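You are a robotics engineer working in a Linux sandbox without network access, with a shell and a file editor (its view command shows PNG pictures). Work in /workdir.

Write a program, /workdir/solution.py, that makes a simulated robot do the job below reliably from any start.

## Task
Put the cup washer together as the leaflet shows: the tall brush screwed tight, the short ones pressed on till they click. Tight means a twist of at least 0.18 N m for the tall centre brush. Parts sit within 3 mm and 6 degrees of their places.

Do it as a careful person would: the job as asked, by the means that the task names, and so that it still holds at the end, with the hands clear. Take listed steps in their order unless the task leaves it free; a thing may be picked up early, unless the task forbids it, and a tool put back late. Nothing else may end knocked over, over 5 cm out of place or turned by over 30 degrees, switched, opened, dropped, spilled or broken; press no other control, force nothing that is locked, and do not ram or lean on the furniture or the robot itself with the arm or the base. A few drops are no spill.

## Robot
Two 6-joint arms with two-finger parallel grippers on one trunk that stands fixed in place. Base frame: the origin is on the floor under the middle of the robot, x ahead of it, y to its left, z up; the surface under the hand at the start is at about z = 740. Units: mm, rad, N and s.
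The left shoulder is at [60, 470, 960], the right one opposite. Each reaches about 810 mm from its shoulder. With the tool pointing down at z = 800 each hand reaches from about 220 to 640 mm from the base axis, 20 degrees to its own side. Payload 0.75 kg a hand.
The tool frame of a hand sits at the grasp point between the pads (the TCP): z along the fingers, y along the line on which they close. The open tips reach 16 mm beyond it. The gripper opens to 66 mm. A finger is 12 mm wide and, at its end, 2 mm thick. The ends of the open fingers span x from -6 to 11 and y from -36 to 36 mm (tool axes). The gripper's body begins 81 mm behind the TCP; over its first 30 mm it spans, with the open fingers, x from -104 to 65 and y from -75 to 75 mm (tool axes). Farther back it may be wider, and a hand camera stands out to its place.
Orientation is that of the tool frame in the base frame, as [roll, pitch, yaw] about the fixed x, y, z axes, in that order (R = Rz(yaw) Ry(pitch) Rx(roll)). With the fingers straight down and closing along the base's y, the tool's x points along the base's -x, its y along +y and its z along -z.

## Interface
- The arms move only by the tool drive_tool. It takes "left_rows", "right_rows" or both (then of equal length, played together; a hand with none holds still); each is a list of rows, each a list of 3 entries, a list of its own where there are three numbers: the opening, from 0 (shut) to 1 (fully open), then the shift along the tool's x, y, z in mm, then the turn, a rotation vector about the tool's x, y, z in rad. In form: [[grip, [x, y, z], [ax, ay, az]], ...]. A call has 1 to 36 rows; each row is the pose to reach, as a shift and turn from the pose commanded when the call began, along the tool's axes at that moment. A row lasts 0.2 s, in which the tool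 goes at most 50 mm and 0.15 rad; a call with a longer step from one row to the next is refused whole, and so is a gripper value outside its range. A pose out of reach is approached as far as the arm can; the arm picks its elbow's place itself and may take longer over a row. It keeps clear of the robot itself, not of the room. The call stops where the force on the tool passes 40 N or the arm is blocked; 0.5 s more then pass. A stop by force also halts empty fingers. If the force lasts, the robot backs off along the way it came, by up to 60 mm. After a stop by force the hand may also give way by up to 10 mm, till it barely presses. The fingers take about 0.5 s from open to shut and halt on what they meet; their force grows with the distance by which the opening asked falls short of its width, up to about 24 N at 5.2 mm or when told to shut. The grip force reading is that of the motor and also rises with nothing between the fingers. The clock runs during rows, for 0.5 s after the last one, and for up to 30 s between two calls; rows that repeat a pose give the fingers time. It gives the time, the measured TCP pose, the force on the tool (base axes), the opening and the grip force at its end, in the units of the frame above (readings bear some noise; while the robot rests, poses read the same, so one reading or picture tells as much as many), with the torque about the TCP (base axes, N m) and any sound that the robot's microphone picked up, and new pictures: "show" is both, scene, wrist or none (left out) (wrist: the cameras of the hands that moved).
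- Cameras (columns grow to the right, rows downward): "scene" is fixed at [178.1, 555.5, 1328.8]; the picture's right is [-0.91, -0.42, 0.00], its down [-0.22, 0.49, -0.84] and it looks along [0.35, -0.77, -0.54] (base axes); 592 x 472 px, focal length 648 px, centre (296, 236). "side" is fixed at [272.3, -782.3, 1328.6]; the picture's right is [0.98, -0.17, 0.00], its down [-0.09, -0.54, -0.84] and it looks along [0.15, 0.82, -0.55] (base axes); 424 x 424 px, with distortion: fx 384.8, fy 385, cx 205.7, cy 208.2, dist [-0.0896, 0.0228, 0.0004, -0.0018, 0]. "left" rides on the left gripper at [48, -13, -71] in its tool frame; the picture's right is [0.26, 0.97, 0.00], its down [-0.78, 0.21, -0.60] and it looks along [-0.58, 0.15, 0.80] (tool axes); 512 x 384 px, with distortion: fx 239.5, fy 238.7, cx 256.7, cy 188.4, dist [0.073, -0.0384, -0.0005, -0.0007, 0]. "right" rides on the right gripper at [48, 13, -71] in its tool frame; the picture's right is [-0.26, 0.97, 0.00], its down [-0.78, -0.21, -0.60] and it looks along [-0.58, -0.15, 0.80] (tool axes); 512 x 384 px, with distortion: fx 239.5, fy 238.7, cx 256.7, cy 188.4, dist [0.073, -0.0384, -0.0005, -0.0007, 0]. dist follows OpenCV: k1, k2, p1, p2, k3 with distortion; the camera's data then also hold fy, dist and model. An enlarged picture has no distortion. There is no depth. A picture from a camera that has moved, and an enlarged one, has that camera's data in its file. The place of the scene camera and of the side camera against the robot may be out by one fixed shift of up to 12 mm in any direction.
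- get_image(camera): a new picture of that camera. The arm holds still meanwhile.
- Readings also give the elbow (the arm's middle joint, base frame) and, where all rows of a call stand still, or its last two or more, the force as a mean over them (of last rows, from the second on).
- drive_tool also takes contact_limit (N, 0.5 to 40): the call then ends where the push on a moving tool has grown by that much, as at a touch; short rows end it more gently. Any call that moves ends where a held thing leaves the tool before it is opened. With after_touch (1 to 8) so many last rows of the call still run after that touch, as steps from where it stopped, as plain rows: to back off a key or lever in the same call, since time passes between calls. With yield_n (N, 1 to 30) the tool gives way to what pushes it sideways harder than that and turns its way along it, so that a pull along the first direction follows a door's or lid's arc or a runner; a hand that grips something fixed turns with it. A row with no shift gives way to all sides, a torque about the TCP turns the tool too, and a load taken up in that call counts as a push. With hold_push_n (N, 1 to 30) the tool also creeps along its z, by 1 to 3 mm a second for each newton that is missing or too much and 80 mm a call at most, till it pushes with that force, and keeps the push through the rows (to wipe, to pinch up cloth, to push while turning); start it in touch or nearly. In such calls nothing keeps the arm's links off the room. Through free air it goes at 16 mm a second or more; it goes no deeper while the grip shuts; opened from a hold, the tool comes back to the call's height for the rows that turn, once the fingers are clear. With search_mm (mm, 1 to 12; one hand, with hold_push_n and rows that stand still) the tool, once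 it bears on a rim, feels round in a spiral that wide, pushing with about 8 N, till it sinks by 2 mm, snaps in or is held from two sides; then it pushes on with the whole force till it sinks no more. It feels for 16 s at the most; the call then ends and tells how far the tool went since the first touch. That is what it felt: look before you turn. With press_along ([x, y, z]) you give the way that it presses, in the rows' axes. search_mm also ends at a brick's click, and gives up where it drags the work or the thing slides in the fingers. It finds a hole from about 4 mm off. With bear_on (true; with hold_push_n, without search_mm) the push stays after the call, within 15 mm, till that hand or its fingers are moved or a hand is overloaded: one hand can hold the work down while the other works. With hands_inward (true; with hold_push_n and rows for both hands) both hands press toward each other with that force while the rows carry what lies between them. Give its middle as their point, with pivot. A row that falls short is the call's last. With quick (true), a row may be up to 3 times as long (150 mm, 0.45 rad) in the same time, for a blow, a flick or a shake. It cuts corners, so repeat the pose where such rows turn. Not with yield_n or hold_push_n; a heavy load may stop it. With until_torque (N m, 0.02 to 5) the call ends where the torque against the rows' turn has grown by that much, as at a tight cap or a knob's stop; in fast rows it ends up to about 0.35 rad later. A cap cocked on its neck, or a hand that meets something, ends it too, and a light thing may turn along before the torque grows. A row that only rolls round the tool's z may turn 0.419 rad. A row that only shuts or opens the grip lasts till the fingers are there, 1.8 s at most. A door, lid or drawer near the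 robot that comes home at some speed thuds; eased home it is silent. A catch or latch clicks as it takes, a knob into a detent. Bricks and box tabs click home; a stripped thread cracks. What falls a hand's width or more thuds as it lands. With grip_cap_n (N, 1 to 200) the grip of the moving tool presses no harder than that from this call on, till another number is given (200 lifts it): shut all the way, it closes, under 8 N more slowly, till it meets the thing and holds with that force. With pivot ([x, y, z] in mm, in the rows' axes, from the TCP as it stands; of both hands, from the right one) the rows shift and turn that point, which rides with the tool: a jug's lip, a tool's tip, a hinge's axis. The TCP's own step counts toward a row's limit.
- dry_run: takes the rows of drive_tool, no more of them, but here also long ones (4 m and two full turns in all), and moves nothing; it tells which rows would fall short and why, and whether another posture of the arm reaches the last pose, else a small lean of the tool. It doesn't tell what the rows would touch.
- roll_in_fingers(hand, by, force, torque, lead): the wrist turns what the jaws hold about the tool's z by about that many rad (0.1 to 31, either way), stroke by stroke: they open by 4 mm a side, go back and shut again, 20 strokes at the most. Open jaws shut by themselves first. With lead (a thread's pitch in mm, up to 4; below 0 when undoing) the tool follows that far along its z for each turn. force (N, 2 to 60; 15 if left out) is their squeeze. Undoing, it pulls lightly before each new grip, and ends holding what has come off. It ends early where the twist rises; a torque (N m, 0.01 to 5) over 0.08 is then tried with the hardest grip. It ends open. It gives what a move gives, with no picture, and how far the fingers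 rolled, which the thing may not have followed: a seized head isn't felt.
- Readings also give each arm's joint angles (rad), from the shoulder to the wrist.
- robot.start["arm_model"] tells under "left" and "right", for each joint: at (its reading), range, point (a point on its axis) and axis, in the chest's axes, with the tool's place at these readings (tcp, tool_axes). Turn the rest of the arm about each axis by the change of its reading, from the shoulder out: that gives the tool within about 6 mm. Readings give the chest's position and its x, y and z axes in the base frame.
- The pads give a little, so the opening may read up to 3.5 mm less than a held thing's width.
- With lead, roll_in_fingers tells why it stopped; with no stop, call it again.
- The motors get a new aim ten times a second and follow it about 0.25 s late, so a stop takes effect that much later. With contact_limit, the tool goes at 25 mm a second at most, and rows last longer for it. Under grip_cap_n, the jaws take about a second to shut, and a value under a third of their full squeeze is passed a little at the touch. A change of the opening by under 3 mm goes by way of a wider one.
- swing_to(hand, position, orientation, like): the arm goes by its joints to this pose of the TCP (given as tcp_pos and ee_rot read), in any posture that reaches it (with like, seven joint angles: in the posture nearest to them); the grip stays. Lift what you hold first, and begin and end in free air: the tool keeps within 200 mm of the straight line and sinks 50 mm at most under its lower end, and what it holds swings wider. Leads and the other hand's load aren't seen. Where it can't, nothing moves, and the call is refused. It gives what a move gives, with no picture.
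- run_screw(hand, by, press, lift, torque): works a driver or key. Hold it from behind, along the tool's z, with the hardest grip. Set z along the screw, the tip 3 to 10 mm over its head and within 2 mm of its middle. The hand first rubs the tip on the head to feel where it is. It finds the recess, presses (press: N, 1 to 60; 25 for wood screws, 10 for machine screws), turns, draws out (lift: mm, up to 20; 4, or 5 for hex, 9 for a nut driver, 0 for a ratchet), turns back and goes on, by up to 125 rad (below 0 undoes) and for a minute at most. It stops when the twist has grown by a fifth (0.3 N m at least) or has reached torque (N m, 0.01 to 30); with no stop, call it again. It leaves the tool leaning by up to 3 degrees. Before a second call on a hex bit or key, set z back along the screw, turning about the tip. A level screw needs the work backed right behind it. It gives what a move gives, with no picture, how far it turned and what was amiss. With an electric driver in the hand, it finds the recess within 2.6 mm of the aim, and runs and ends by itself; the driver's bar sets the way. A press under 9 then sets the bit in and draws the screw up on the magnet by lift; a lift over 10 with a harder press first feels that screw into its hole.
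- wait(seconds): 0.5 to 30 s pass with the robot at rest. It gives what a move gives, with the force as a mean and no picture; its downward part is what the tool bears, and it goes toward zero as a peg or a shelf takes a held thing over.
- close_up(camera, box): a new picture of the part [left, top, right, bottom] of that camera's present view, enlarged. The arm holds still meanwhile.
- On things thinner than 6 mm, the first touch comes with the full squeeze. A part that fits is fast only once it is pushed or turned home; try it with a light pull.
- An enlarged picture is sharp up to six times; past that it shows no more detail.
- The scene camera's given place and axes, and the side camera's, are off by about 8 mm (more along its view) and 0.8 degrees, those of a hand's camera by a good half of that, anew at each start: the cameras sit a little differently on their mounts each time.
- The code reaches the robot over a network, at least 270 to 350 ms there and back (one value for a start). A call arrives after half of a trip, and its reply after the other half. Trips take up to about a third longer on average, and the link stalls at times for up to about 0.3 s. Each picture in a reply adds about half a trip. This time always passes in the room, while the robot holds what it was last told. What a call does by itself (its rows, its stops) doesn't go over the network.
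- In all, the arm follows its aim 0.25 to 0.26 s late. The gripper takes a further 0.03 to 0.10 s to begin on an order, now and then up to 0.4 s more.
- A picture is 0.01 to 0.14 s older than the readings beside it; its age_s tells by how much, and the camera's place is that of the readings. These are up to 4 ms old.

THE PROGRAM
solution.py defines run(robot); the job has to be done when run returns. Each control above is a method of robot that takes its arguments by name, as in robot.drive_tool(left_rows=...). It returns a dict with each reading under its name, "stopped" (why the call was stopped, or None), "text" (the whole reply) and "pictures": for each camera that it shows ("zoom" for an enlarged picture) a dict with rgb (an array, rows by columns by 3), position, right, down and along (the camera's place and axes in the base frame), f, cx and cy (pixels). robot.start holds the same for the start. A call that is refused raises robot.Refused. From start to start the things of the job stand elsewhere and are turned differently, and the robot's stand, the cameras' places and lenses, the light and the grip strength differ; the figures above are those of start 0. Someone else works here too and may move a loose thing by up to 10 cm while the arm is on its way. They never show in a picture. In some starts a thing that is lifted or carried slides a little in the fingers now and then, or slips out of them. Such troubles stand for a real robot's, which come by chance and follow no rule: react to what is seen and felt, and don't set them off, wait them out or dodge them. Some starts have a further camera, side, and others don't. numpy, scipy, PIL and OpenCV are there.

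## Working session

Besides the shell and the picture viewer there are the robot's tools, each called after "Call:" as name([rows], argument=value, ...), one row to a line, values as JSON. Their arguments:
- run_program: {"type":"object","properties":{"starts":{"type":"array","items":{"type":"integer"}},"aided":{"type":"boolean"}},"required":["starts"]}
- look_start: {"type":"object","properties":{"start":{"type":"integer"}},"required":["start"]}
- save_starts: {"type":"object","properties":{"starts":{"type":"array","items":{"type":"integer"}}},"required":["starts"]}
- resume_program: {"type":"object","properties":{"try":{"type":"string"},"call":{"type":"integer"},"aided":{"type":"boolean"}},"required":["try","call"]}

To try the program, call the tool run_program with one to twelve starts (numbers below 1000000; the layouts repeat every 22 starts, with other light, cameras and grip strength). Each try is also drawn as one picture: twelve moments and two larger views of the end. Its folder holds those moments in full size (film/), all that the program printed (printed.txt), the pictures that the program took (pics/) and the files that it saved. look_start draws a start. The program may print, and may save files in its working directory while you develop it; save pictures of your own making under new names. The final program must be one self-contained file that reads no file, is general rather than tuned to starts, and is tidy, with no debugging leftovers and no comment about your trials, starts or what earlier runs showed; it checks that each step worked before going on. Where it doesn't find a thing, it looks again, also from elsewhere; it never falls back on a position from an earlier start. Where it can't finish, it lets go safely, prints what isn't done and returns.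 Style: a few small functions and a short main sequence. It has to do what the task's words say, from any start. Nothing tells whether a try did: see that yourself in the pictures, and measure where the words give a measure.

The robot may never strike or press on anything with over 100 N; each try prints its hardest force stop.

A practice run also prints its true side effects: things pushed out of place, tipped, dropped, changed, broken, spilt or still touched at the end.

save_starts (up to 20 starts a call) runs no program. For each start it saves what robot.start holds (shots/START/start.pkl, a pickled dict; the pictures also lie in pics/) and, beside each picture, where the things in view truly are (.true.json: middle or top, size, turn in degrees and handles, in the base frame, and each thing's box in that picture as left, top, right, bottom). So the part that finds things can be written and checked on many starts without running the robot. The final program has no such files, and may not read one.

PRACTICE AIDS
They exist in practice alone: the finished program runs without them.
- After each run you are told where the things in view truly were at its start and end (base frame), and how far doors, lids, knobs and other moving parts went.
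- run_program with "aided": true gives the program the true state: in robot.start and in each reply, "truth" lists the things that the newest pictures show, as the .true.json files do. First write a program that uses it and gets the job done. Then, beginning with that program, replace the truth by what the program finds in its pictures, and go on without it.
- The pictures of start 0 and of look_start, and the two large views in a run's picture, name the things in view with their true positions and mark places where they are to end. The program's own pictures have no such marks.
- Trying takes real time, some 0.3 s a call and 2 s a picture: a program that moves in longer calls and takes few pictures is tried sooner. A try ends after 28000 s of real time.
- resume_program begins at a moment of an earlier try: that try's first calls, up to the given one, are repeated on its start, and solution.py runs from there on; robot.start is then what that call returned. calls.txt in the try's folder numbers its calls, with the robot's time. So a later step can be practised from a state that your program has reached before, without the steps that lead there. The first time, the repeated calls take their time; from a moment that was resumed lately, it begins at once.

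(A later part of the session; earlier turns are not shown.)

```bash
cd /workdir && cat dev/p3_cell.py dev/p4_job.py
```

```text
# ---------------------------------------------------------- handling things

# Where the fingers take a part: from its axis, their tips' height on it, its width there, their opening.
Grip = namedtuple("Grip", "radius height width opening tilts")
TILTS = 0, .15, .3, .45, .6, .8, 1
GRIPS = {"foot": Grip(0, 20, 7.2, 30, (.6, .8)), "pan": Grip(78, 6, 2.2, 24, TILTS), "ring": Grip(53.8, 2, 5, 26, TILTS),
         "tall": Grip(0, 127, 26.2, 48, TILTS), "short": Grip(0, 99.5, 11.6, 32, TILTS)}
ACROSS = .8, 1, 1.25, 1.57, 1.9, 2.15, 2.35
BRISTLE_GRIPS = {"tall": Grip(0, 62, 52, 66, ACROSS), "short": Grip(0, 48, 38, 58, ACROSS)}

# Points on the table that each arm looks at (y toward its own side), and the tool's swerve, tilt and roll.
SURVEY = [(320, 250, -.4, .35, 0), (450, 250, -1.1, .45, 0), (650, 250, -1, .4, 0), (690, 150, 0, .2, .8),
          (560, 140, -1.2, .3, 0), (420, 100, -1.2, .45, 0), (290, 130, -.7, .25, 0), (330, 20, .9, .3, 0),
          (370, -40, 0, .1, -1.2), (370, -140, 0, .3, -2.2), (350, -100, -.7, .5, -1), (500, -140, 0, .5, 0),
          (400, -10, 0, .6, .3), (560, -80, 0, .3, 1), (520, 60, 0, .1, 2), (370, -10, 0, .15, 1.5)]
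CLOSE_LOOKS = [(-.9, .35, 0), (0, .3, 0), (.9, .35, 0)]

Plan = namedtuple("Plan", "effort arm part grip hold origin goal")


def holds(grip):
    """The hand's poses on a part, in the part's frame."""
    tilts = {side * tilt for tilt in grip.tilts for side in ((1, -1) if grip.radius else (1,))}
    for tilt, roll in product(sorted(tilts), (0, np.pi)):
        contact = grip.radius, 0, grip.height + 9 * abs(np.cos(tilt)) + 6 * abs(np.sin(tilt))
        yield spin(np.pi / 4) @ pose(contact, lean(np.pi / 2, tilt, roll)) @ pose(-7 * Z)


class Cell:
    """The two arms, of which one is at work at a time, and what is known of the table."""

    def __init__(self, robot):
        self.arms = [Arm(robot, name) for name in ("left", "right")]
        self.arm, self.held, self.calibrated, self.mishaps = None, None, False, (Trouble, robot.Refused)
        self.washer, self.loose, self.relief = None, [], np.zeros(GRID.shape[:2])
        self.stock = list(ORDER)

    def others(self, *parts):
        return [other for other in [self.washer, *self.loose] if other and other not in parts]

    def use(self, arm):
        if self.arm is None:
            for each in self.arms:
                each.swing(each.rest_pose())
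        elif self.arm is not arm:
            self.travel(self.arm.rest_pose())
        self.arm = arm

    def survey(self, shift):
        """Look the whole table over with both hands and find every part."""
        views = []
        for arm in self.arms:
            self.use(arm)
            self.travel(arm.rest_pose())
            arm.swing(arm.rest_pose())
            arm.jaws(66)
            for x, y, *angles in SURVEY:
                views += self.look(np.array([x, arm.side * (y + 40) - 40, TABLE]) + shift, angles, 300)
        if not self.calibrated:
            calibrate(self.arms, views)
        self.find_parts(views)
        self.calibrated = True

    def look(self, point, angles, distance, radius=None):
        T = self.arm.viewpoint(point, *angles, distance)
        if T is None:
            return []
        self.travel(T)
        return [View(self.arm, point if radius else None, radius)]

    def find_parts(self, views):
        volume, relief = np.stack([overhead(views, height)[0] for height in LAYERS], 1), carve(views)
        last = [self.washer.T] if self.washer else []
        found = find_flat(views, "foot", self.washer.tubes if last else SHAPES["foot"], [], last)
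        for kind in filter(self.stock.count, SHAPES):
            seats = free_seats(found[0], kind) if last and found and kind == self.stock[0] else []
            if kind in BRISTLE_GRIPS:
                found += find_brushes(views, kind, self.stock.count(kind), [*spot_brushes(volume, relief, kind), *seats], found)
            else:
                found += find_flat(views, kind, SHAPES[kind], found, seats)
        if len(found) <= len(self.stock):
            raise Trouble("of the parts I find only: " + ", ".join(part.kind for part in found))
        for part in found:
            under = part.gap(GRID) < 14
            relief[under] = relief[under].clip(0, 0 if part.lying else 8 * (part.T[2, 3] > TABLE + 4))
        self.washer, *self.loose = found
        self.relief = relief.clip(0, ndimage.grey_opening(relief, 6).clip(24))

    def refit(self, views, parts, reaches=(6, 4, 2, 1.2), least=.22):
        fit(views, parts, self.others(*parts), reaches)
        for part in parts:
            if support(views, part) < least:
                raise Trouble(f"the {NAMES[part.kind]} is not where it should be")

    def inspect(self, part):
        """Close pictures of a part from several sides."""
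        self.travel(self.arm.aloft(self.arm.hand(), TABLE + 215))
        self.arm.jaws(66)
        return [view for angles in CLOSE_LOOKS for view in self.look(part.middle, angles, 200, 115)]

    def clearance(self, points, part):
        return min((other.distance(points).min() for other in self.others(part)), default=np.inf)

    def effort(self, arm, T, part, opening):
        """How awkward a pose of the hand on a part is; infinite if out of reach or obstructed."""
        poses = T, raised(T, 40), T @ pose(-45 * Z)
        if T[2, 2] > -.45 or not all(map(arm.reaches, poses)):
            return np.inf
        points, q = np.vstack([apply(M, hand_points(opening)) for M in poses]), arm.solve(T)
        gap, buried = self.clearance(points, part), points[:, 2] < TABLE + lookup(self.relief, points)
        if gap < 3 or points[:, 2].min() < min(TABLE, part.T[2, 3]) + .5:
            return np.inf
        return np.arccos(min(1, -T[2, 2])) + .3 * abs(q[3]) + .05 * abs(q[5]) + .1 / q[2] + 2 / gap + .1 * buried.sum()**.5

    def easiest(self, arm, part, hold, poses, opening):
        """The least effort over poses of a part and turns that leave it alike, with that pose and turn."""
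        turns = [spin(a) for a in np.linspace(0, 2 * np.pi, 4 if GRIPS[part.kind].radius else 16, endpoint=False)]
        choices = ((self.effort(arm, T @ turn @ hold, part, opening), T, turn) for T, turn in product(poses, turns))
        return min(choices, key=lambda choice: choice[0], default=(np.inf, None, None))

    def plan(self, parts, goals, grips=GRIPS):
        """The easiest way to bring one of these like parts to one of the goals, if there is any."""
        grip, best = grips[parts[0].kind], None
        for arm, hold in product(self.arms, holds(grip)):
            picks = {part: self.easiest(arm, part, hold, [part.T], grip.opening) for part in parts}
            part = min(picks, key=lambda part: picks[part][0])
            (first, _, turn), limit = picks[part], best.effort if best else np.inf
            if first < limit:
                second, goal, last_turn = self.easiest(arm, part, hold, goals, grip.width + 12)
                if first + second < limit:
                    best = Plan(first + second, arm, part, grip, turn @ hold, part.T, goal @ last_turn @ turn.T)
        return best

    def room(self):
        """For each cell, how far it is to the table's edge or to anything that is no part."""
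        return ndimage.distance_transform_edt(self.relief == 0) * CELL

    def free_spots(self, part, radius, keep_off):
        """Well separated places on the bare table with this much room, the handiest first."""
        gaps = [other.gap(GRID) for other in [*self.others(part), *keep_off]]
        spare = np.min([self.room(), *gaps], 0) - radius
        reach = sum(norm(GRID - arm.shoulder, axis=2) for arm in self.arms)
        score = np.where(spare > 8, 6 * spare.clip(0, 25) - reach, -np.inf)
        for _ in range(16):
            if score.max() > -np.inf:
                spot = GRID[np.unravel_index(score.argmax(), score.shape)]
                score[norm(GRID - spot, axis=2) < 60] = -np.inf
                yield spot

    def resting_places(self, part, swerves, keep_off=()):
        """Poses for a part on the bare table: upright, or lying with its top these angles off the way to an arm."""
        half = part.tubes[:, 5].max() / 2
        if swerves:
            choices = product(self.free_spots(part, half, keep_off), self.arms, swerves)
            return [pose(spot + part.radius * Z, lean(arm.heading(spot) + swerve, -np.pi / 2)) @ pose(-half * Z)
                    for spot, arm, swerve in choices]
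        return [pose(spot) @ spin(angle) for spot in self.free_spots(part, max(part.radius, 35), keep_off)
                for angle in ((0,) if part.kind in BRISTLE_GRIPS else (0, .8))]

    def travel(self, T):
        """Go to a pose over all that is in the way; a load is carried no higher than it must be."""
        arm, here, heights = self.arm, self.arm.hand(), [TABLE + 215]
        if self.held:
            heights = np.arange(max(here[2, 3], T[2, 3]), TABLE + 360, 15)
        for height in heights:
            up, over = arm.aloft(here, height), arm.aloft(T, height)
            if not self.held or all(map(self.passes, arm.way(up, over, 20))):
                break
        for M in (up, over, T):
            if M is T or min(norm(M - T), norm(M - arm.hand())) > 8:
                arm.go(M, 20 if self.held else 33)
                self.check_hold()

    def passes(self, T):
        part = self.held.part
        points = apply(T, np.vstack([hand_points(self.held.grip.width), apply(inv(self.held.hold), part.rims())]))
        return min(self.clearance(points, part), (points[:, 2] - TABLE - lookup(self.relief, points)).min()) > 15

    def loaded(self):
        return self.held and self.arm.width() > .45 * self.held.grip.width

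    def check_hold(self):
        if self.held and not self.loaded():
            raise Trouble(f"the {NAMES[self.held.part.kind]} is not in the fingers")

    def close_in(self, part, hold, opening):
        """Bring the open fingers round a part, looking at it afresh on the way."""
        arm = self.arm
        self.travel(arm.aloft(part.T @ hold @ pose(-45 * Z), TABLE + 215))
        arm.jaws(opening)
        for distance in (45, 25):
            arm.go(part.T @ hold @ pose(-distance * Z), 20)
            part.put(part.T, SETTLED)
            self.refit([View(arm, part.middle, 85)], [part])
        T = part.T @ hold
        if arm.feel(T, -T[:3, 2], (14, 4, 0, 0), give=2.5) > 4:
            raise Trouble(f"the fingers do not get round the {NAMES[part.kind]}")
        arm.relax()

    def grasp(self, plan):
        self.use(plan.arm)
        self.close_in(plan.part, plan.hold, plan.grip.opening)
        slip = twist(inv(plan.part.T @ plan.hold) @ self.arm.hand()) * [1, 0, 1, 0, 1, 0]
        self.arm.jaws(0, grip_cap_n=200)
        if abs(self.arm.width() - plan.grip.width) > 2.5 + plan.grip.width / 10:
            raise Trouble(f"the fingers have no proper hold of the {NAMES[plan.part.kind]}")
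        self.held = plan._replace(hold=plan.hold @ nudge(slip))
        self.check_hold()

    def pick(self, plan):
        self.grasp(plan)
        self.arm.go(raised(self.arm.hand(), 40), 5)
        self.check_hold()

    def release(self):
        arm, self.held = self.arm, None
        arm.jaws(min(66, max(arm.width(), 0) + 12))
        arm.go(arm.hand() @ pose(-45 * Z), 6)

    def set_down(self, goal):
        part, T = self.held.part, goal @ self.held.hold
        self.travel(raised(T, 30))
        short = self.arm.feel(T, Z, (20, 10, *range(9, -16, -3)), give=4)
        if short > 14:
            self.relief[Part(part.kind, goal).gap(GRID) < 0] += short
            raise Trouble(f"there is something under the {NAMES[part.kind]}")
        self.arm.relax()
        self.release()
        part.put(goal, ANYHOW if goal[2, 2] < .8 else FLAT)

    def let_go(self):
        """Put down what the hand holds, and get it clear."""
        self.held = self.held if self.loaded() else None
        if self.held and self.held.part is not self.washer:
            _, arm, part, grip, hold, origin, _ = self.held
            places = self.resting_places(part, (-2.5, -.5, 1.5) if grip.tilts is ACROSS else ())
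            effort, place, turn = self.easiest(arm, part, hold, places, grip.width + 12)
            self.set_down(place @ turn if effort < np.inf else origin)
        elif self.arm and self.arm.hand()[2, 3] < TABLE + 190:
            self.arm.relax()
            self.release()


# ------------------------------------------------------------------ the job

# How far above its seat each part first meets its pins or tips.
LEAD_IN = {"pan": 21, "tall": 13, "short": 17, "ring": 20}
SEARCH = [spin(angle) for angle in (0, 0, .025, -.025)] + [pose(2.5 * rot(2.4 * k * Z) @ X) for k in range(7)]


def set_aside(cell, part, keep_off=()):
    """Stand a part on the bare table; a brush that lies awkwardly is first laid out in the open."""
    for _ in range(4):
        plans = (cell.plan([part], cell.resting_places(part, swerves, keep_off), grips)
                 for grips, swerves in ((GRIPS, ()), (BRISTLE_GRIPS, (-.5, .5)), (BRISTLE_GRIPS, (-2.5, 2.5)))
                 if part.kind in grips)
        plan = next(filter(None, plans), None)
        if not plan:
            break
        if part.lying:
            cell.use(plan.arm)
            cell.refit(cell.inspect(part), [part], (4, 3, 1.5))
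        cell.pick(plan)
        cell.set_down(plan.goal)
        views = cell.inspect(part)
        if part.lying:
            part.put(sift(views, part.kind, part.T), ANYHOW)
        cell.refit(views, [part], NARROW if part.lying else WIDE)
        if not part.lying:
            return
    raise Trouble(f"I find no way to move the {NAMES[part.kind]}")


def choose_track(cell):
    """A straight way for the foot to where the hands can work on it from above, and the parts on that way."""
    room = cell.room()
    tracks = np.linspace(cell.washer.T[:3, 3], GRID[room > 85], 16)
    brushes = np.mean([part.middle for part in cell.loose if part.kind == "short"], 0)
    near, far = (norm((tracks[-1] - arm.shoulder)[:, :2], axis=1)
                 for arm in sorted(cell.arms, key=lambda arm: norm(arm.shoulder - brushes)))
    cost = (near - 525).clip(0) + (far - 630).clip(0) + 3 * (np.minimum(near, far) - 545).clip(0)
    cost += norm(tracks[-1] - tracks[0], axis=1) / 10 + 20 * (96 - lookup(room, tracks)).clip(0).mean(0)
    cost += 5 * (96 - lookup(room, tracks[-1])).clip(0)
    blocked = {part: part.gap(tracks).min(0) < np.clip(part.gap(tracks[0]) - 1, 82, 82 if part.kind == "pan" else 97)
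               for part in cell.loose}
    best = (cost + sum((60 if part.kind == "pan" else 20) * blocked[part] for part in blocked)).argmin()
    return tracks[:, best], [part for part in blocked if blocked[part][best]]


def drag(arm, shift):
    """Slide what the hand holds over the table, pulling as hard as it takes."""
    start, force = arm.hand(), 5 * shift / norm(shift)
    for share in [*np.linspace(0, 1, int(norm(shift) / 8) + 2), 1]:
        T = pose(share * shift) @ start
        arm.go(T, 4, arm.strain(force))
        lag = (T - arm.hand())[:3, 3] * [1, 1, 0]
        force += .22 * lag
        if norm(force) > 28 or arm.width() < 4:
            raise Trouble("the foot does not slide")
    arm.relax()


def bring_foot_near(cell):
    foot, (track, in_the_way) = cell.washer, choose_track(cell)
    if norm(track[-1] - track[0]) < 20:
        return
    for part in in_the_way:
        set_aside(cell, part, [Part("foot", pose(point)) for point in track])
    plan = cell.plan([foot], [pose(track[-1])])
    if not plan:
        raise Trouble("the foot is out of reach")
    cell.grasp(plan)
    drag(cell.arm, (track[-1] - foot.T[:3, 3]) * [1, 1, 0])
    foot.put(pose(np.r_[(cell.arm.hand() @ inv(plan.hold))[:2, 3], TABLE], foot.T[:3, :3]), FLAT)
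    cell.release()
    views = cell.inspect(foot)
    fit(views, [foot], cell.loose, (10, 6))
    cell.washer = find_turn(views, foot, cell.loose)
    cell.refit(views, [cell.washer])


def ready_parts(cell, kind):
    """The parts of a kind to take next; fallen brushes are stood up once they are needed or in the way."""
    def upright():
        return [part for part in cell.loose if part.kind == kind and not part.lying]

    for brush in [part for part in cell.loose if part.lying]:
        points = apply(brush.T, brush.rims())
        if any(part.gap(points).min() < 0 for part in [cell.washer, *upright()]) or brush.kind == kind and not upright():
            set_aside(cell, brush)
    return [part for part in upright() if cell.washer.gap(part.middle) < 0] or upright()


def line_up(cell, seat):
    """See how the held part, which may have slid down, and the foot lie; gives the hand's pose with the part seated."""
    arm, part, washer = cell.arm, cell.held.part, cell.washer
    views, spread = [View(arm)], IN_HAND[part.kind in BRISTLE_GRIPS]
    guesses = [Part(part.kind, raised(arm.hand() @ inv(cell.held.hold), -drop), spread) for drop in (0, 3, 6, 9)]
    for guess in guesses:
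        fit(views, [guess], [washer], NARROW)
    part.put(max(guesses, key=lambda guess: support(views, guess) + .15 * (guess is guesses[0])).guess, spread)
    washer.put(washer.T, SETTLED)
    cell.refit(views, [part], least=.12)
    cell.refit(views, [washer])
    cell.held = cell.held._replace(hold=inv(part.T) @ arm.hand())
    return washer.T @ seat @ cell.held.hold


def clicked(arm):
    """Whether a snap was heard, and no pop after it."""
    return arm.heard.rfind("snap") > arm.heard.rfind("pop")


def slip_on(cell, seat):
    """Lower the held part onto its pins, trying round about if it lands on top of them."""
    arm, kind = cell.arm, cell.held.part.kind
    lead_in, arm.heard = LEAD_IN[kind], ""
    cell.travel(raised(cell.washer.T @ seat @ cell.held.hold, 42))
    arm.feel(line_up(cell, seat), Z, [lead_in + 10] * 2)
    for offset in SEARCH:
        T = line_up(cell, seat @ offset)
        if arm.feel(T, Z, [lead_in + 9, lead_in + 6, *range(lead_in + 4, 2, -5), 0]) < .65 * lead_in:
            for newtons in (8, 14, 20) if kind == "short" else (3,):
                arm.press(newtons)
                if kind != "short" or clicked(arm):
                    return
        arm.go(raised(T, lead_in + 12), 4)
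        cell.check_hold()
    raise Trouble(f"the {NAMES[kind]} does not go on")


def put_on(cell, kind):
    """Bring a part of this kind onto its pins, the most awkward seat first; gives the part and the seat."""
    parts = ready_parts(cell, kind)
    plans = filter(None, (cell.plan(parts, [seat]) for seat in free_seats(cell.washer, kind)))
    plan = max(plans, key=lambda plan: plan.effort, default=None)
    if not plan:
        raise Trouble(f"I find no way to bring the {NAMES[kind]} to its place")
    seat = inv(cell.washer.T) @ plan.goal
    cell.pick(plan)
    slip_on(cell, seat)
    cell.release()
    plan.part.put(raised(cell.washer.T @ seat, 4 * (kind == "tall")), SETTLED)
    return plan.part, seat


def confirm(cell, part, seat):
    """See that a part sits in its place, and count it as one with the foot from then on."""
    washer = cell.washer
    part.put(washer.T @ seat, (5, 5, 8, .02, .02, .02))
    cell.refit(cell.inspect(part), [part, washer])
    error = twist(inv(washer.T @ seat) @ part.T)
    if norm(part.middle - Part(part.kind, washer.T @ seat).middle) > 2.8 or norm(error[3:5]) > .06:
        raise Trouble(f"the {NAMES[part.kind]} does not sit in its place")
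    if part.kind == "short" and not clicked(cell.arm):
        raise Trouble("the short brush has come loose again")
    x, y, z = seat[:3, 3]
    washer.tubes = np.vstack([washer.tubes, part.tubes + [x, y, 0, 0, z, z, 0]])
    cell.loose.remove(part)
    cell.stock.remove(part.kind)


def stroke(arm, twists):
    """Turn what the hand holds clockwise, bearing down lightly, till the wrist ends or the twist has risen."""
    q = arm.easy() + arm.strain(-4 * Z)
    while q[5] < 2:
        path = [q + [0, 0, 0, 0, 0, angle] for angle in (.14, .28, .42, .42)]
        arm.send(path)
        q = path[-1]
        twists.append(arm.reply[arm.name + "_wrist_torque"][2])
        if sum(twists[-3:]) / 3 > .2 + np.clip(np.median(twists), 0, .07):
            return True


def screw_tight(cell, brush):
    grip, twists = GRIPS["tall"], []
    cell.use(min(cell.arms, key=lambda arm: norm(arm.shoulder - brush.middle)))
    arm, point = cell.arm, apply(brush.T, (grip.height + 15) * Z)
    hold = inv(brush.T) @ pose(point, lean(arm.heading(point), 0, -2.1))
    cell.close_in(brush, hold, grip.opening)
    for count in range(10):
        arm.jaws(0, grip_cap_n=24 if count < 7 else 200)
        if abs(arm.width() - grip.width) > 4:
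            break
        tight = stroke(arm, twists)
        arm.relax()
        if tight:
            return cell.release()
        arm.jaws(grip.opening)
        arm.feel(raised(brush.T @ hold, -min(3, .8 * count)), Z, (0, 0, 0))
    raise Trouble("the tall brush does not get tight")


def mount(cell, kind):
    """One step of the leaflet: a part put in its place, made fast and checked."""
    if kind == "pan":
        bring_foot_near(cell)
    if kind != "tall":
        return confirm(cell, *put_on(cell, kind))
    brush = next(part for part in cell.loose if part.kind == kind)
    if norm((brush.middle - cell.washer.middle)[:2]) > 4:
        put_on(cell, kind)
    screw_tight(cell, brush)
    confirm(cell, brush, pose(SEAT_HEIGHT[kind] * Z))


def persist(cell, kind):
    """Mount a part; after a mishap, put down what is held, look everything over anew and try again."""
    for attempt in range(9):
        try:
            if attempt or not cell.washer:
                cell.let_go()
                cell.survey(8 * attempt * rot(2.4 * attempt * Z) @ X)
            return mount(cell, kind)
        except cell.mishaps as mishap:
            print("Mishap:", mishap)
    raise Trouble("too many mishaps in one step")


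def withdraw(cell):
    for _ in range(4):
        with suppress(*cell.mishaps):
            cell.let_go()
            return cell.use(None)


def run(robot):
    cell = Cell(robot)
    try:
        for kind in ORDER:
            persist(cell, kind)
        print("The cup washer is put together.")
    except Trouble as trouble:
        print(f"Stopped: {trouble}. Not mounted:", ", ".join(NAMES[kind] for kind in cell.stock))
    withdraw(cell)
```

```bash
cd /workdir && grep -n "" runs/022_start227/out.txt | sed -n '1,400p' | grep -v "^.*fit\b" | cut -c1-200 | awk 'NR>60' | head -150
```

```text
92:#498 t=1205   feel 0 short 2.5 [-0.9 -0.5  2.5] w 11.4
93:   #499 t=1207.5 heard: snap
94:#499 t=1208   press 8 [302.7 -67.7 875.8] ' snap'
97:#511 t=1234 STEP short real 1724
98:#511 t=1234 GRASP short left eff 0.42 [282. 139. 863.] -> [358. -15. 875.] tilt 0.00 0.01
101:#522 t=1259   feel 0 short -0.7 [-1.1  0.2 -0.7] w 32.0
102:#524 t=1261   width 11.5 24.9 off [ 1.2 -1.   0.3 -0.   0.3  0.1]
105:#532 t=1282   feel 27 short 30.1 [ 0.1 -0.7 30.1] w 11.6
108:#540 t=1296   feel 0 short 2.2 [-0.  -0.1  2.2] w 11.6
109:   #541 t=1298.6 heard: snap
110:#541 t=1299   press 8 [356.7 -14.6 875.3] ' snap'
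113:#554 t=1329 STEP short real 1840
114:#554 t=1329 GRASP short left eff 0.38 [342. 113. 863.] -> [250. -13. 875.] tilt 0.00 0.01
117:#565 t=1353   feel 0 short 0.3 [-0.2 -0.5  0.3] w 32.0
118:#567 t=1355   width 11.5 24.8 off [-0.1 -0.6 -0.2  0.  -0.1  0.1]
121:#575 t=1375   feel 27 short 25.4 [ 1.1  0.7 25.4] w 11.5
124:   #583 t=1389.8 heard: snap
125:#583 t=1390   feel 0 short 0.6 [-1.3 -0.1  0.6] w 11.6
126:#584 t=1392   press 8 [249.2 -13.1 876.6] ' snap'
129:Mishap: the short brush does not sit in its place
130:#686 t=1655   found foot [304.  -14.5 758.2] tilt 0.2 err [ 7.   2.5 -0.8] truetilt 0 sup 0.46
131:#686 t=1655   found ring [ 499.1 -235.   746.3] tilt 0.1 err [9.1 4.  0.3] truetilt 0 sup 0.46
132:#686 t=1655   found short [249.4 -13.4 817.8] tilt 0.2 err [ 6.4  1.6 -0.2] truetilt 0 sup 0.40
133:#686 t=1655   found short [580.6  31.4 758.9] tilt 88.5 err [ 7.6  5.4 -1.1] truetilt 90 sup 0.34
134:      [-0.2  0.6 -0.5  2.4 -0.6  1.2 -0.4  0.5 -1.4 -0.2] [-3.8  1.8 -3. ] [-0.  -0.1 -0. ]
135:      [ 1.   0.5 -1.1 -1.6 -1.5  1.8 -0.3  1.1  1.5 -1.2] [-1.6 -1.3  1.7] [0.2 0.1 0.1]
136:#686 t=1655 GRASP short right eff 0.48 [249. -13. 875.] -> [250. -13. 875.] tilt 0.00 0.00
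139:#697 t=1709   feel 0 short 0.2 [ 0.3 -0.1  0.2] w 31.8
140:#699 t=1712   width 11.7 25.1 off [-0.4  0.1 -0.4  0.  -0.  -0.1]
141:   #700 t=1715.0 heard: pop
144:#705 t=1725   feel 27 short 27.6 [-0.2  0.2 27.6] w 11.8
147:#713 t=1739   feel 0 short 2.1 [ 0.1 -0.5  2.1] w 11.8
148:   #714 t=1741.2 heard: snap
149:#714 t=1741   press 8 [249.2 -14.3 876. ] ' snap'
152:#727 t=1772 STEP short real 2403
154:#740 t=1808 GRASP short left eff 4.68 [579.  35. 763.] -> [473.   4. 763.] tilt 0.77 0.78
157:#752 t=1836   feel 0 short 0.3 [ 0.2 -0.9  1.3] w 57.5
158:#754 t=1839   width 37.5 24.8 off [-1.7  0.1 -0.4 -0.1  0.1  0.2]
159:#768 t=1871   feel -15 short -1.7 [ 2.3 -2.3 -1.7] w 37.5
162:#795 t=1939 GRASP short right eff 2.26 [460. -54. 764.] -> [ 277. -218.  853.] tilt 0.57 1.00
165:#807 t=1967   feel 0 short 0.1 [ 0.2 -0.3 -0.1] w 32.0
166:#809 t=1970   width 11.3 24.9 off [ 0.5 -0.3 -0.3  0.1  0.2 -0.1]
167:#823 t=2002   feel -15 short -1.3 [-0.6  0.3 -1.3] w 11.4
169:#838 t=2038 GRASP short right eff 0.35 [ 271. -219.  855.] -> [304.  40. 874.] tilt 0.00 0.01
172:#849 t=2061   feel 0 short -0.4 [-0.3 -1.4 -0.4] w 32.0
173:#851 t=2063   width 11.4 25.1 off [ 1.6  0.   0.7 -0.   0.1  0.2]
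176:#859 t=2085   feel 27 short 26.1 [-0.1  0.7 26.1] w 11.5
179:#867 t=2100   feel 0 short 1.4 [-0.7  0.4  1.4] w 11.5
180:   #868 t=2102.2 heard: snap
181:#868 t=2102   press 8 [303.3  37.8 874.3] ' snap'
184:#881 t=2132 STEP ring real 2630
185:#881 t=2132 GRASP ring right eff 0.63 [ 495. -181.  758.] -> [265.  24. 873.] tilt 0.00 0.01
188:#892 t=2155   feel 0 short -0.2 [ 0.4  0.5 -0.2] w 25.8
189:#894 t=2158   width 5.5 24.9 off [-0.4  0.1 -0.2  0.   0.  -0.1]
192:#901 t=2176   feel 30 short 30.3 [-0.  -0.1 30.3] w 5.3
195:#910 t=2192   feel 0 short 0.5 [-0.2 -0.3  0.5] w 5.3
196:#911 t=2194   press 3 [266.1  23.7 873.5] ''
199:The cup washer is put together.
200:#925 t=2233 END real 2691 {'swing_to': 10, 'drive_tool': 1950, 'close_up': 192}
```

```bash
cd /workdir && cat dev/p1_arm.py
```

```text
"""Assemble the cup washer: pan, tall brush, four short brushes, tie ring."""
from collections import namedtuple
from contextlib import suppress
from functools import lru_cache
from itertools import product

import cv2
import numpy as np
from numpy.linalg import inv, norm
from scipy import ndimage
from scipy.spatial.transform import Rotation

TABLE = 740.0
X, Y, Z = np.eye(3)


class Trouble(Exception):
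    """A step that cannot be carried out."""


# ---------------------------------------------------------------- geometry

def rot(vector):
    return cv2.Rodrigues(np.asarray(vector, float))[0]


def pose(point, axes=np.eye(3)):
    T = np.eye(4)
    T[:3, :3], T[:3, 3] = axes, point
    return T


def twist(T):
    return np.r_[T[:3, 3], cv2.Rodrigues(T[:3, :3].copy())[0][:, 0]]


def nudge(x):
    return pose(x[:3], rot(x[3:]))


def spin(angle):
    return pose(0, rot(angle * Z))


def raised(T, height):
    return pose(height * Z) @ T


def apply(T, points):
    return points @ T[:3, :3].T + T[:3, 3]


def lean(heading, tilt, roll=0.0):
    """Tool axes with the fingers tilted from straight down toward a heading."""
    return rot(heading * Z) @ rot((np.pi - tilt) * Y) @ rot(roll * Z)


class Unknown:
    """Corrections that the pictures determine, with their expected spread."""

    def __init__(self, spread):
        self.spread = np.array(spread, float)
        self.x = np.zeros(len(spread))


# -------------------------------------------------------------------- arms

AXES = np.array([Z, Y, Y, Z, Y, Z])
LINKS = np.array([0 * Z, [59.5, 0, 300], 300 * Z, 0 * Z, 0 * Z, 199.7 * Z])
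STIFFNESS = np.array([100, 300, 400, 60, 110, 14])  # N m per rad


class Arm(Unknown):
    """One arm; its unknowns are joint offsets, joint flex and the camera's seat."""

    def __init__(self, robot, name):
        super().__init__([.03, .02, .03, .05, .04, .05] + [.02, .03, .1, .1] + [4] * 3 + [.006] * 3)
        self.robot, self.name, self.reply, self.grip = robot, name, robot.start, 1.0
        self.shoulder = np.add(robot.start["arm_model"][name]["point"][1], robot.start["chest position"])
        self.side = np.sign(self.shoulder[1])
        self.mount = pose([48, -13 * self.side, -71], rot((np.pi / 2 - .26 * self.side) * Z) @ rot(-.64 * X))
        self.command, self.heard, self.casts = self.joints(), "", []

    def chain(self, q):
        """The tool's pose, and how it moves (m/rad) as each joint turns."""
        R, points, axes = np.eye(3), [self.shoulder], []
        for axis, link, angle in zip(AXES, LINKS, q):
            R = R @ rot(axis * angle)
            axes.append(R @ axis)
            points.append(points[-1] + R @ link)
        return pose(points[-1], R), np.cross(axes, points[-1] - points[:-1]) / 1000

    def solve(self, T):
        """Joint angles for a pose; out of reach, the elbow stays all but straight."""
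        wrist = apply(T, -LINKS[5]) - self.shoulder
        upper, fore, crook = norm(LINKS[1]), norm(LINKS[2]), np.arctan2(*LINKS[1, ::2])
        bend = np.arccos(np.clip((wrist @ wrist - upper**2 - fore**2) / (2 * upper * fore), -1, .98))
        waist = np.arctan2(wrist[1], wrist[0])
        lift = np.arctan2(norm(wrist[:2]), wrist[2]) - np.arctan2(fore * np.sin(bend), upper + fore * np.cos(bend))
        M = (rot(waist * Z) @ rot((lift + bend) * Y)).T @ T[:3, :3]
        return np.array([waist, lift - crook, bend + crook, np.arctan2(M[1, 2], M[0, 2]),
                         np.arccos(np.clip(M[2, 2], -1, 1)), np.arctan2(M[2, 1], -M[2, 0])])

    def reaches(self, T):
        q = self.solve(T)
        return np.all((q > [-2.5, -.8, .52, -2.2, .25, -2.85]) & (q < [2.5, 1.16, 2.6, 2.2, 2.08, 2.85]))

    def reading(self):
        turn = Rotation.from_euler("xyz", self.reply[self.name + "_ee_rot"])
        return pose(self.reply[self.name + "_tcp_pos"], turn.as_matrix())

    def joints(self):
        return self.solve(self.reading())

    def width(self):
        return self.reply[self.name + "_width"]

    def error(self, q, x):
        return x[:6] + np.r_[0, x[6:10], 0] * (-self.chain(q)[1][:, 2] - [0, .5, .3, 0, 0, 0])

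    def eye(self, q, x):
        return self.chain(q + self.error(q, x))[0] @ self.mount @ nudge(x[10:])

    def hand(self):
        q = self.joints()
        return self.chain(q + self.error(q, self.x))[0]

    def aim(self, T):
        """The joint readings at which the hand truly has this pose."""
        q = self.solve(T)
        return q - self.error(q - self.x[:6], self.x)

    def heading(self, point):
        return np.arctan2(point[1] - self.shoulder[1], point[0] - self.shoulder[0])

    def slack(self, q):
        """Sag of each joint under its command, and the half width of its friction band."""
        lever = -self.chain(q)[1][:, 2]
        load = np.array([1, lever[1] - lever[2], lever[2] - lever[4], lever[4]])
        sag = [0, load @ [-1, 61, 48, 18], 22 * load[2], 23 * lever[3], 23 * lever[4], 0]
        return np.array(sag) / 1000, np.array([2.3, load @ [10, 29, 17, 2], 5, 2.5, 3, 2.5]) / 1000

    def between(self, first, last):
        """Postures after one up to another, each within a row's length of the one before."""
        step = twist(inv(self.chain(first)[0]) @ self.chain(last)[0])
        return np.linspace(first, last, 2 + int(max(norm(step[:3]) / 47, norm(step[3:]) / .142)))[1:]

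    def send(self, path, **options):
        path = np.vstack(list(map(self.between, [self.command, *path], path)))
        for part in np.array_split(path, -(-len(path) // 20)):
            base = inv(self.chain(self.command)[0])
            steps = [twist(base @ self.chain(q)[0]).tolist() for q in part]
            rows = [[self.grip, step[:3], step[3:]] for step in steps]
            self.reply = self.robot.drive_tool(**{self.name + "_rows": rows}, **options)
            self.heard += self.reply["text"].partition("heard:")[2]
            self.command = part[-1]
            if self.reply["stopped"] or "out of reach" in self.reply["text"]:
                self.command = self.easy()
                raise Trouble(self.reply["stopped"] or "a pose is out of reach")

    def way(self, start, end, step):
        """Poses from one to another, on an arc about the shoulder."""
        first, last = self.solve(start), self.solve(end)
        a, b = (complex(*(M[:2, 3] - self.shoulder[:2])) for M in (start, end))
        count = int(max(norm((end - start)[:3, 3]) / step, np.abs(last - first).sum() / .125))
        for s in np.linspace(0, 1, count + 2):
            arc = a * (b / a)**s + complex(*self.shoulder[:2])
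            point = arc.real, arc.imag, start[2, 3] + s * (end - start)[2, 3]
            yield pose(point, self.chain(first + s * (last - first))[0][:3, :3])

    def go(self, T, step, bias=0.0):
        """Go to a pose, each joint led by its friction, and rest there unstrained."""
        way, path = [self.aim(M) for M in self.way(self.hand(), T, step)], []
        for before, q in zip(way, way[1:]):
            sag, friction = self.slack(q)
            lead = friction * np.clip((q - before) * (len(way) - 1) / .0015, -1, 1)**3 - sag + bias
            path += [q + lead] if path else [before + lead, q + lead]
        self.send(path + [path[-1], q - sag + bias])

    def feel(self, T, back, distances, give=5.0):
        """Near a pose in small steps from the side `back`, till one falls short three times; how far off the hand stays."""
        bias = 0
        for distance in distances:
            goal = pose(distance * back) @ T
            for _ in range(3):
                self.go(goal, 3, bias)
                lag = (self.hand() - goal)[:3, 3] @ back
                if lag < (10 if distance == distances[0] else 3):
                    bias += .35 * (self.aim(goal) - self.joints())
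                if lag < give:
                    break
            else:
                break
        return distance + lag

    def strain(self, force):
        """How far beyond their places the joints are to be sent for the hand to exert a force."""
        return self.chain(self.joints())[1] @ force / STIFFNESS

    def easy(self):
        """The command under which the arm stays where it is and exerts nothing."""
        return self.joints() - self.slack(self.joints())[0]

    def relax(self):
        self.send([self.easy()])

    def press(self, newtons):
        """Bear straight down, and go on doing so more lightly."""
        strain = self.strain(-newtons * Z)
        strain += self.slack(self.joints())[1] * np.tanh(strain / .004)
        self.send([self.easy() + share * strain for share in (.3, .55, .75, .9, 1, 1, 1, .6)])

    def swing(self, T):
        """Go to a pose by the joints; unlike rows, this leaves no doubt about the command."""
        q = self.aim(T)
        q -= self.slack(q)[0]
        goal = self.chain(q)[0]
        like = np.insert(q * np.where(AXES[:, 2], -self.side, 1), 2, 0)
        self.reply = self.robot.swing_to(hand=self.name, position=goal[:3, 3].tolist(), like=like.tolist(),
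                                         orientation=Rotation.from_matrix(goal[:3, :3]).as_euler("xyz").tolist())
        self.command = q

    def jaws(self, width, **options):
        self.grip = width / 66
        self.send([self.command] * 2, **options)

    def rest_pose(self):
        point = self.shoulder + [300, 20 * self.side, 100]
        return pose(point, lean(self.heading(point), .2))

    def leaning(self, point, angle):
        """A turn that leans the tool away from the shoulder, which lengthens the reach."""
        return rot(-angle * rot(self.heading(point) * Z) @ Y)

    def aloft(self, T, height):
        """The pose lifted to at least a height, and leaned about a point below it as far as the reach needs."""
        pivot = np.r_[T[:2, 3], max(T[2, 3], height) - 120]
        poses = [pose(pivot, self.leaning(pivot, angle)) @ pose(120 * Z, T[:3, :3]) for angle in np.arange(0, .7, .02)]
        return next((M for M in poses if (q := self.solve(M))[2] > .5 and q[4] < 2.08), poses[-1])

    def viewpoint(self, point, swerve, tilt, roll, nearest):
        """A pose above all the parts from which the camera sees a point past the fingers."""
        for angle, distance in product(np.arange(0, 1, .06), range(nearest, nearest + 200, 15)):
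            R = self.leaning(point, angle) @ lean(self.heading(point) + self.side * swerve, tilt, self.side * roll)
            T = pose(point - R @ apply(self.mount, distance * np.array([0, -.4, .917])), R)
            if apply(T, hand_points(66))[:, 2].min() > TABLE + 195 and self.reaches(T):
                return T
```

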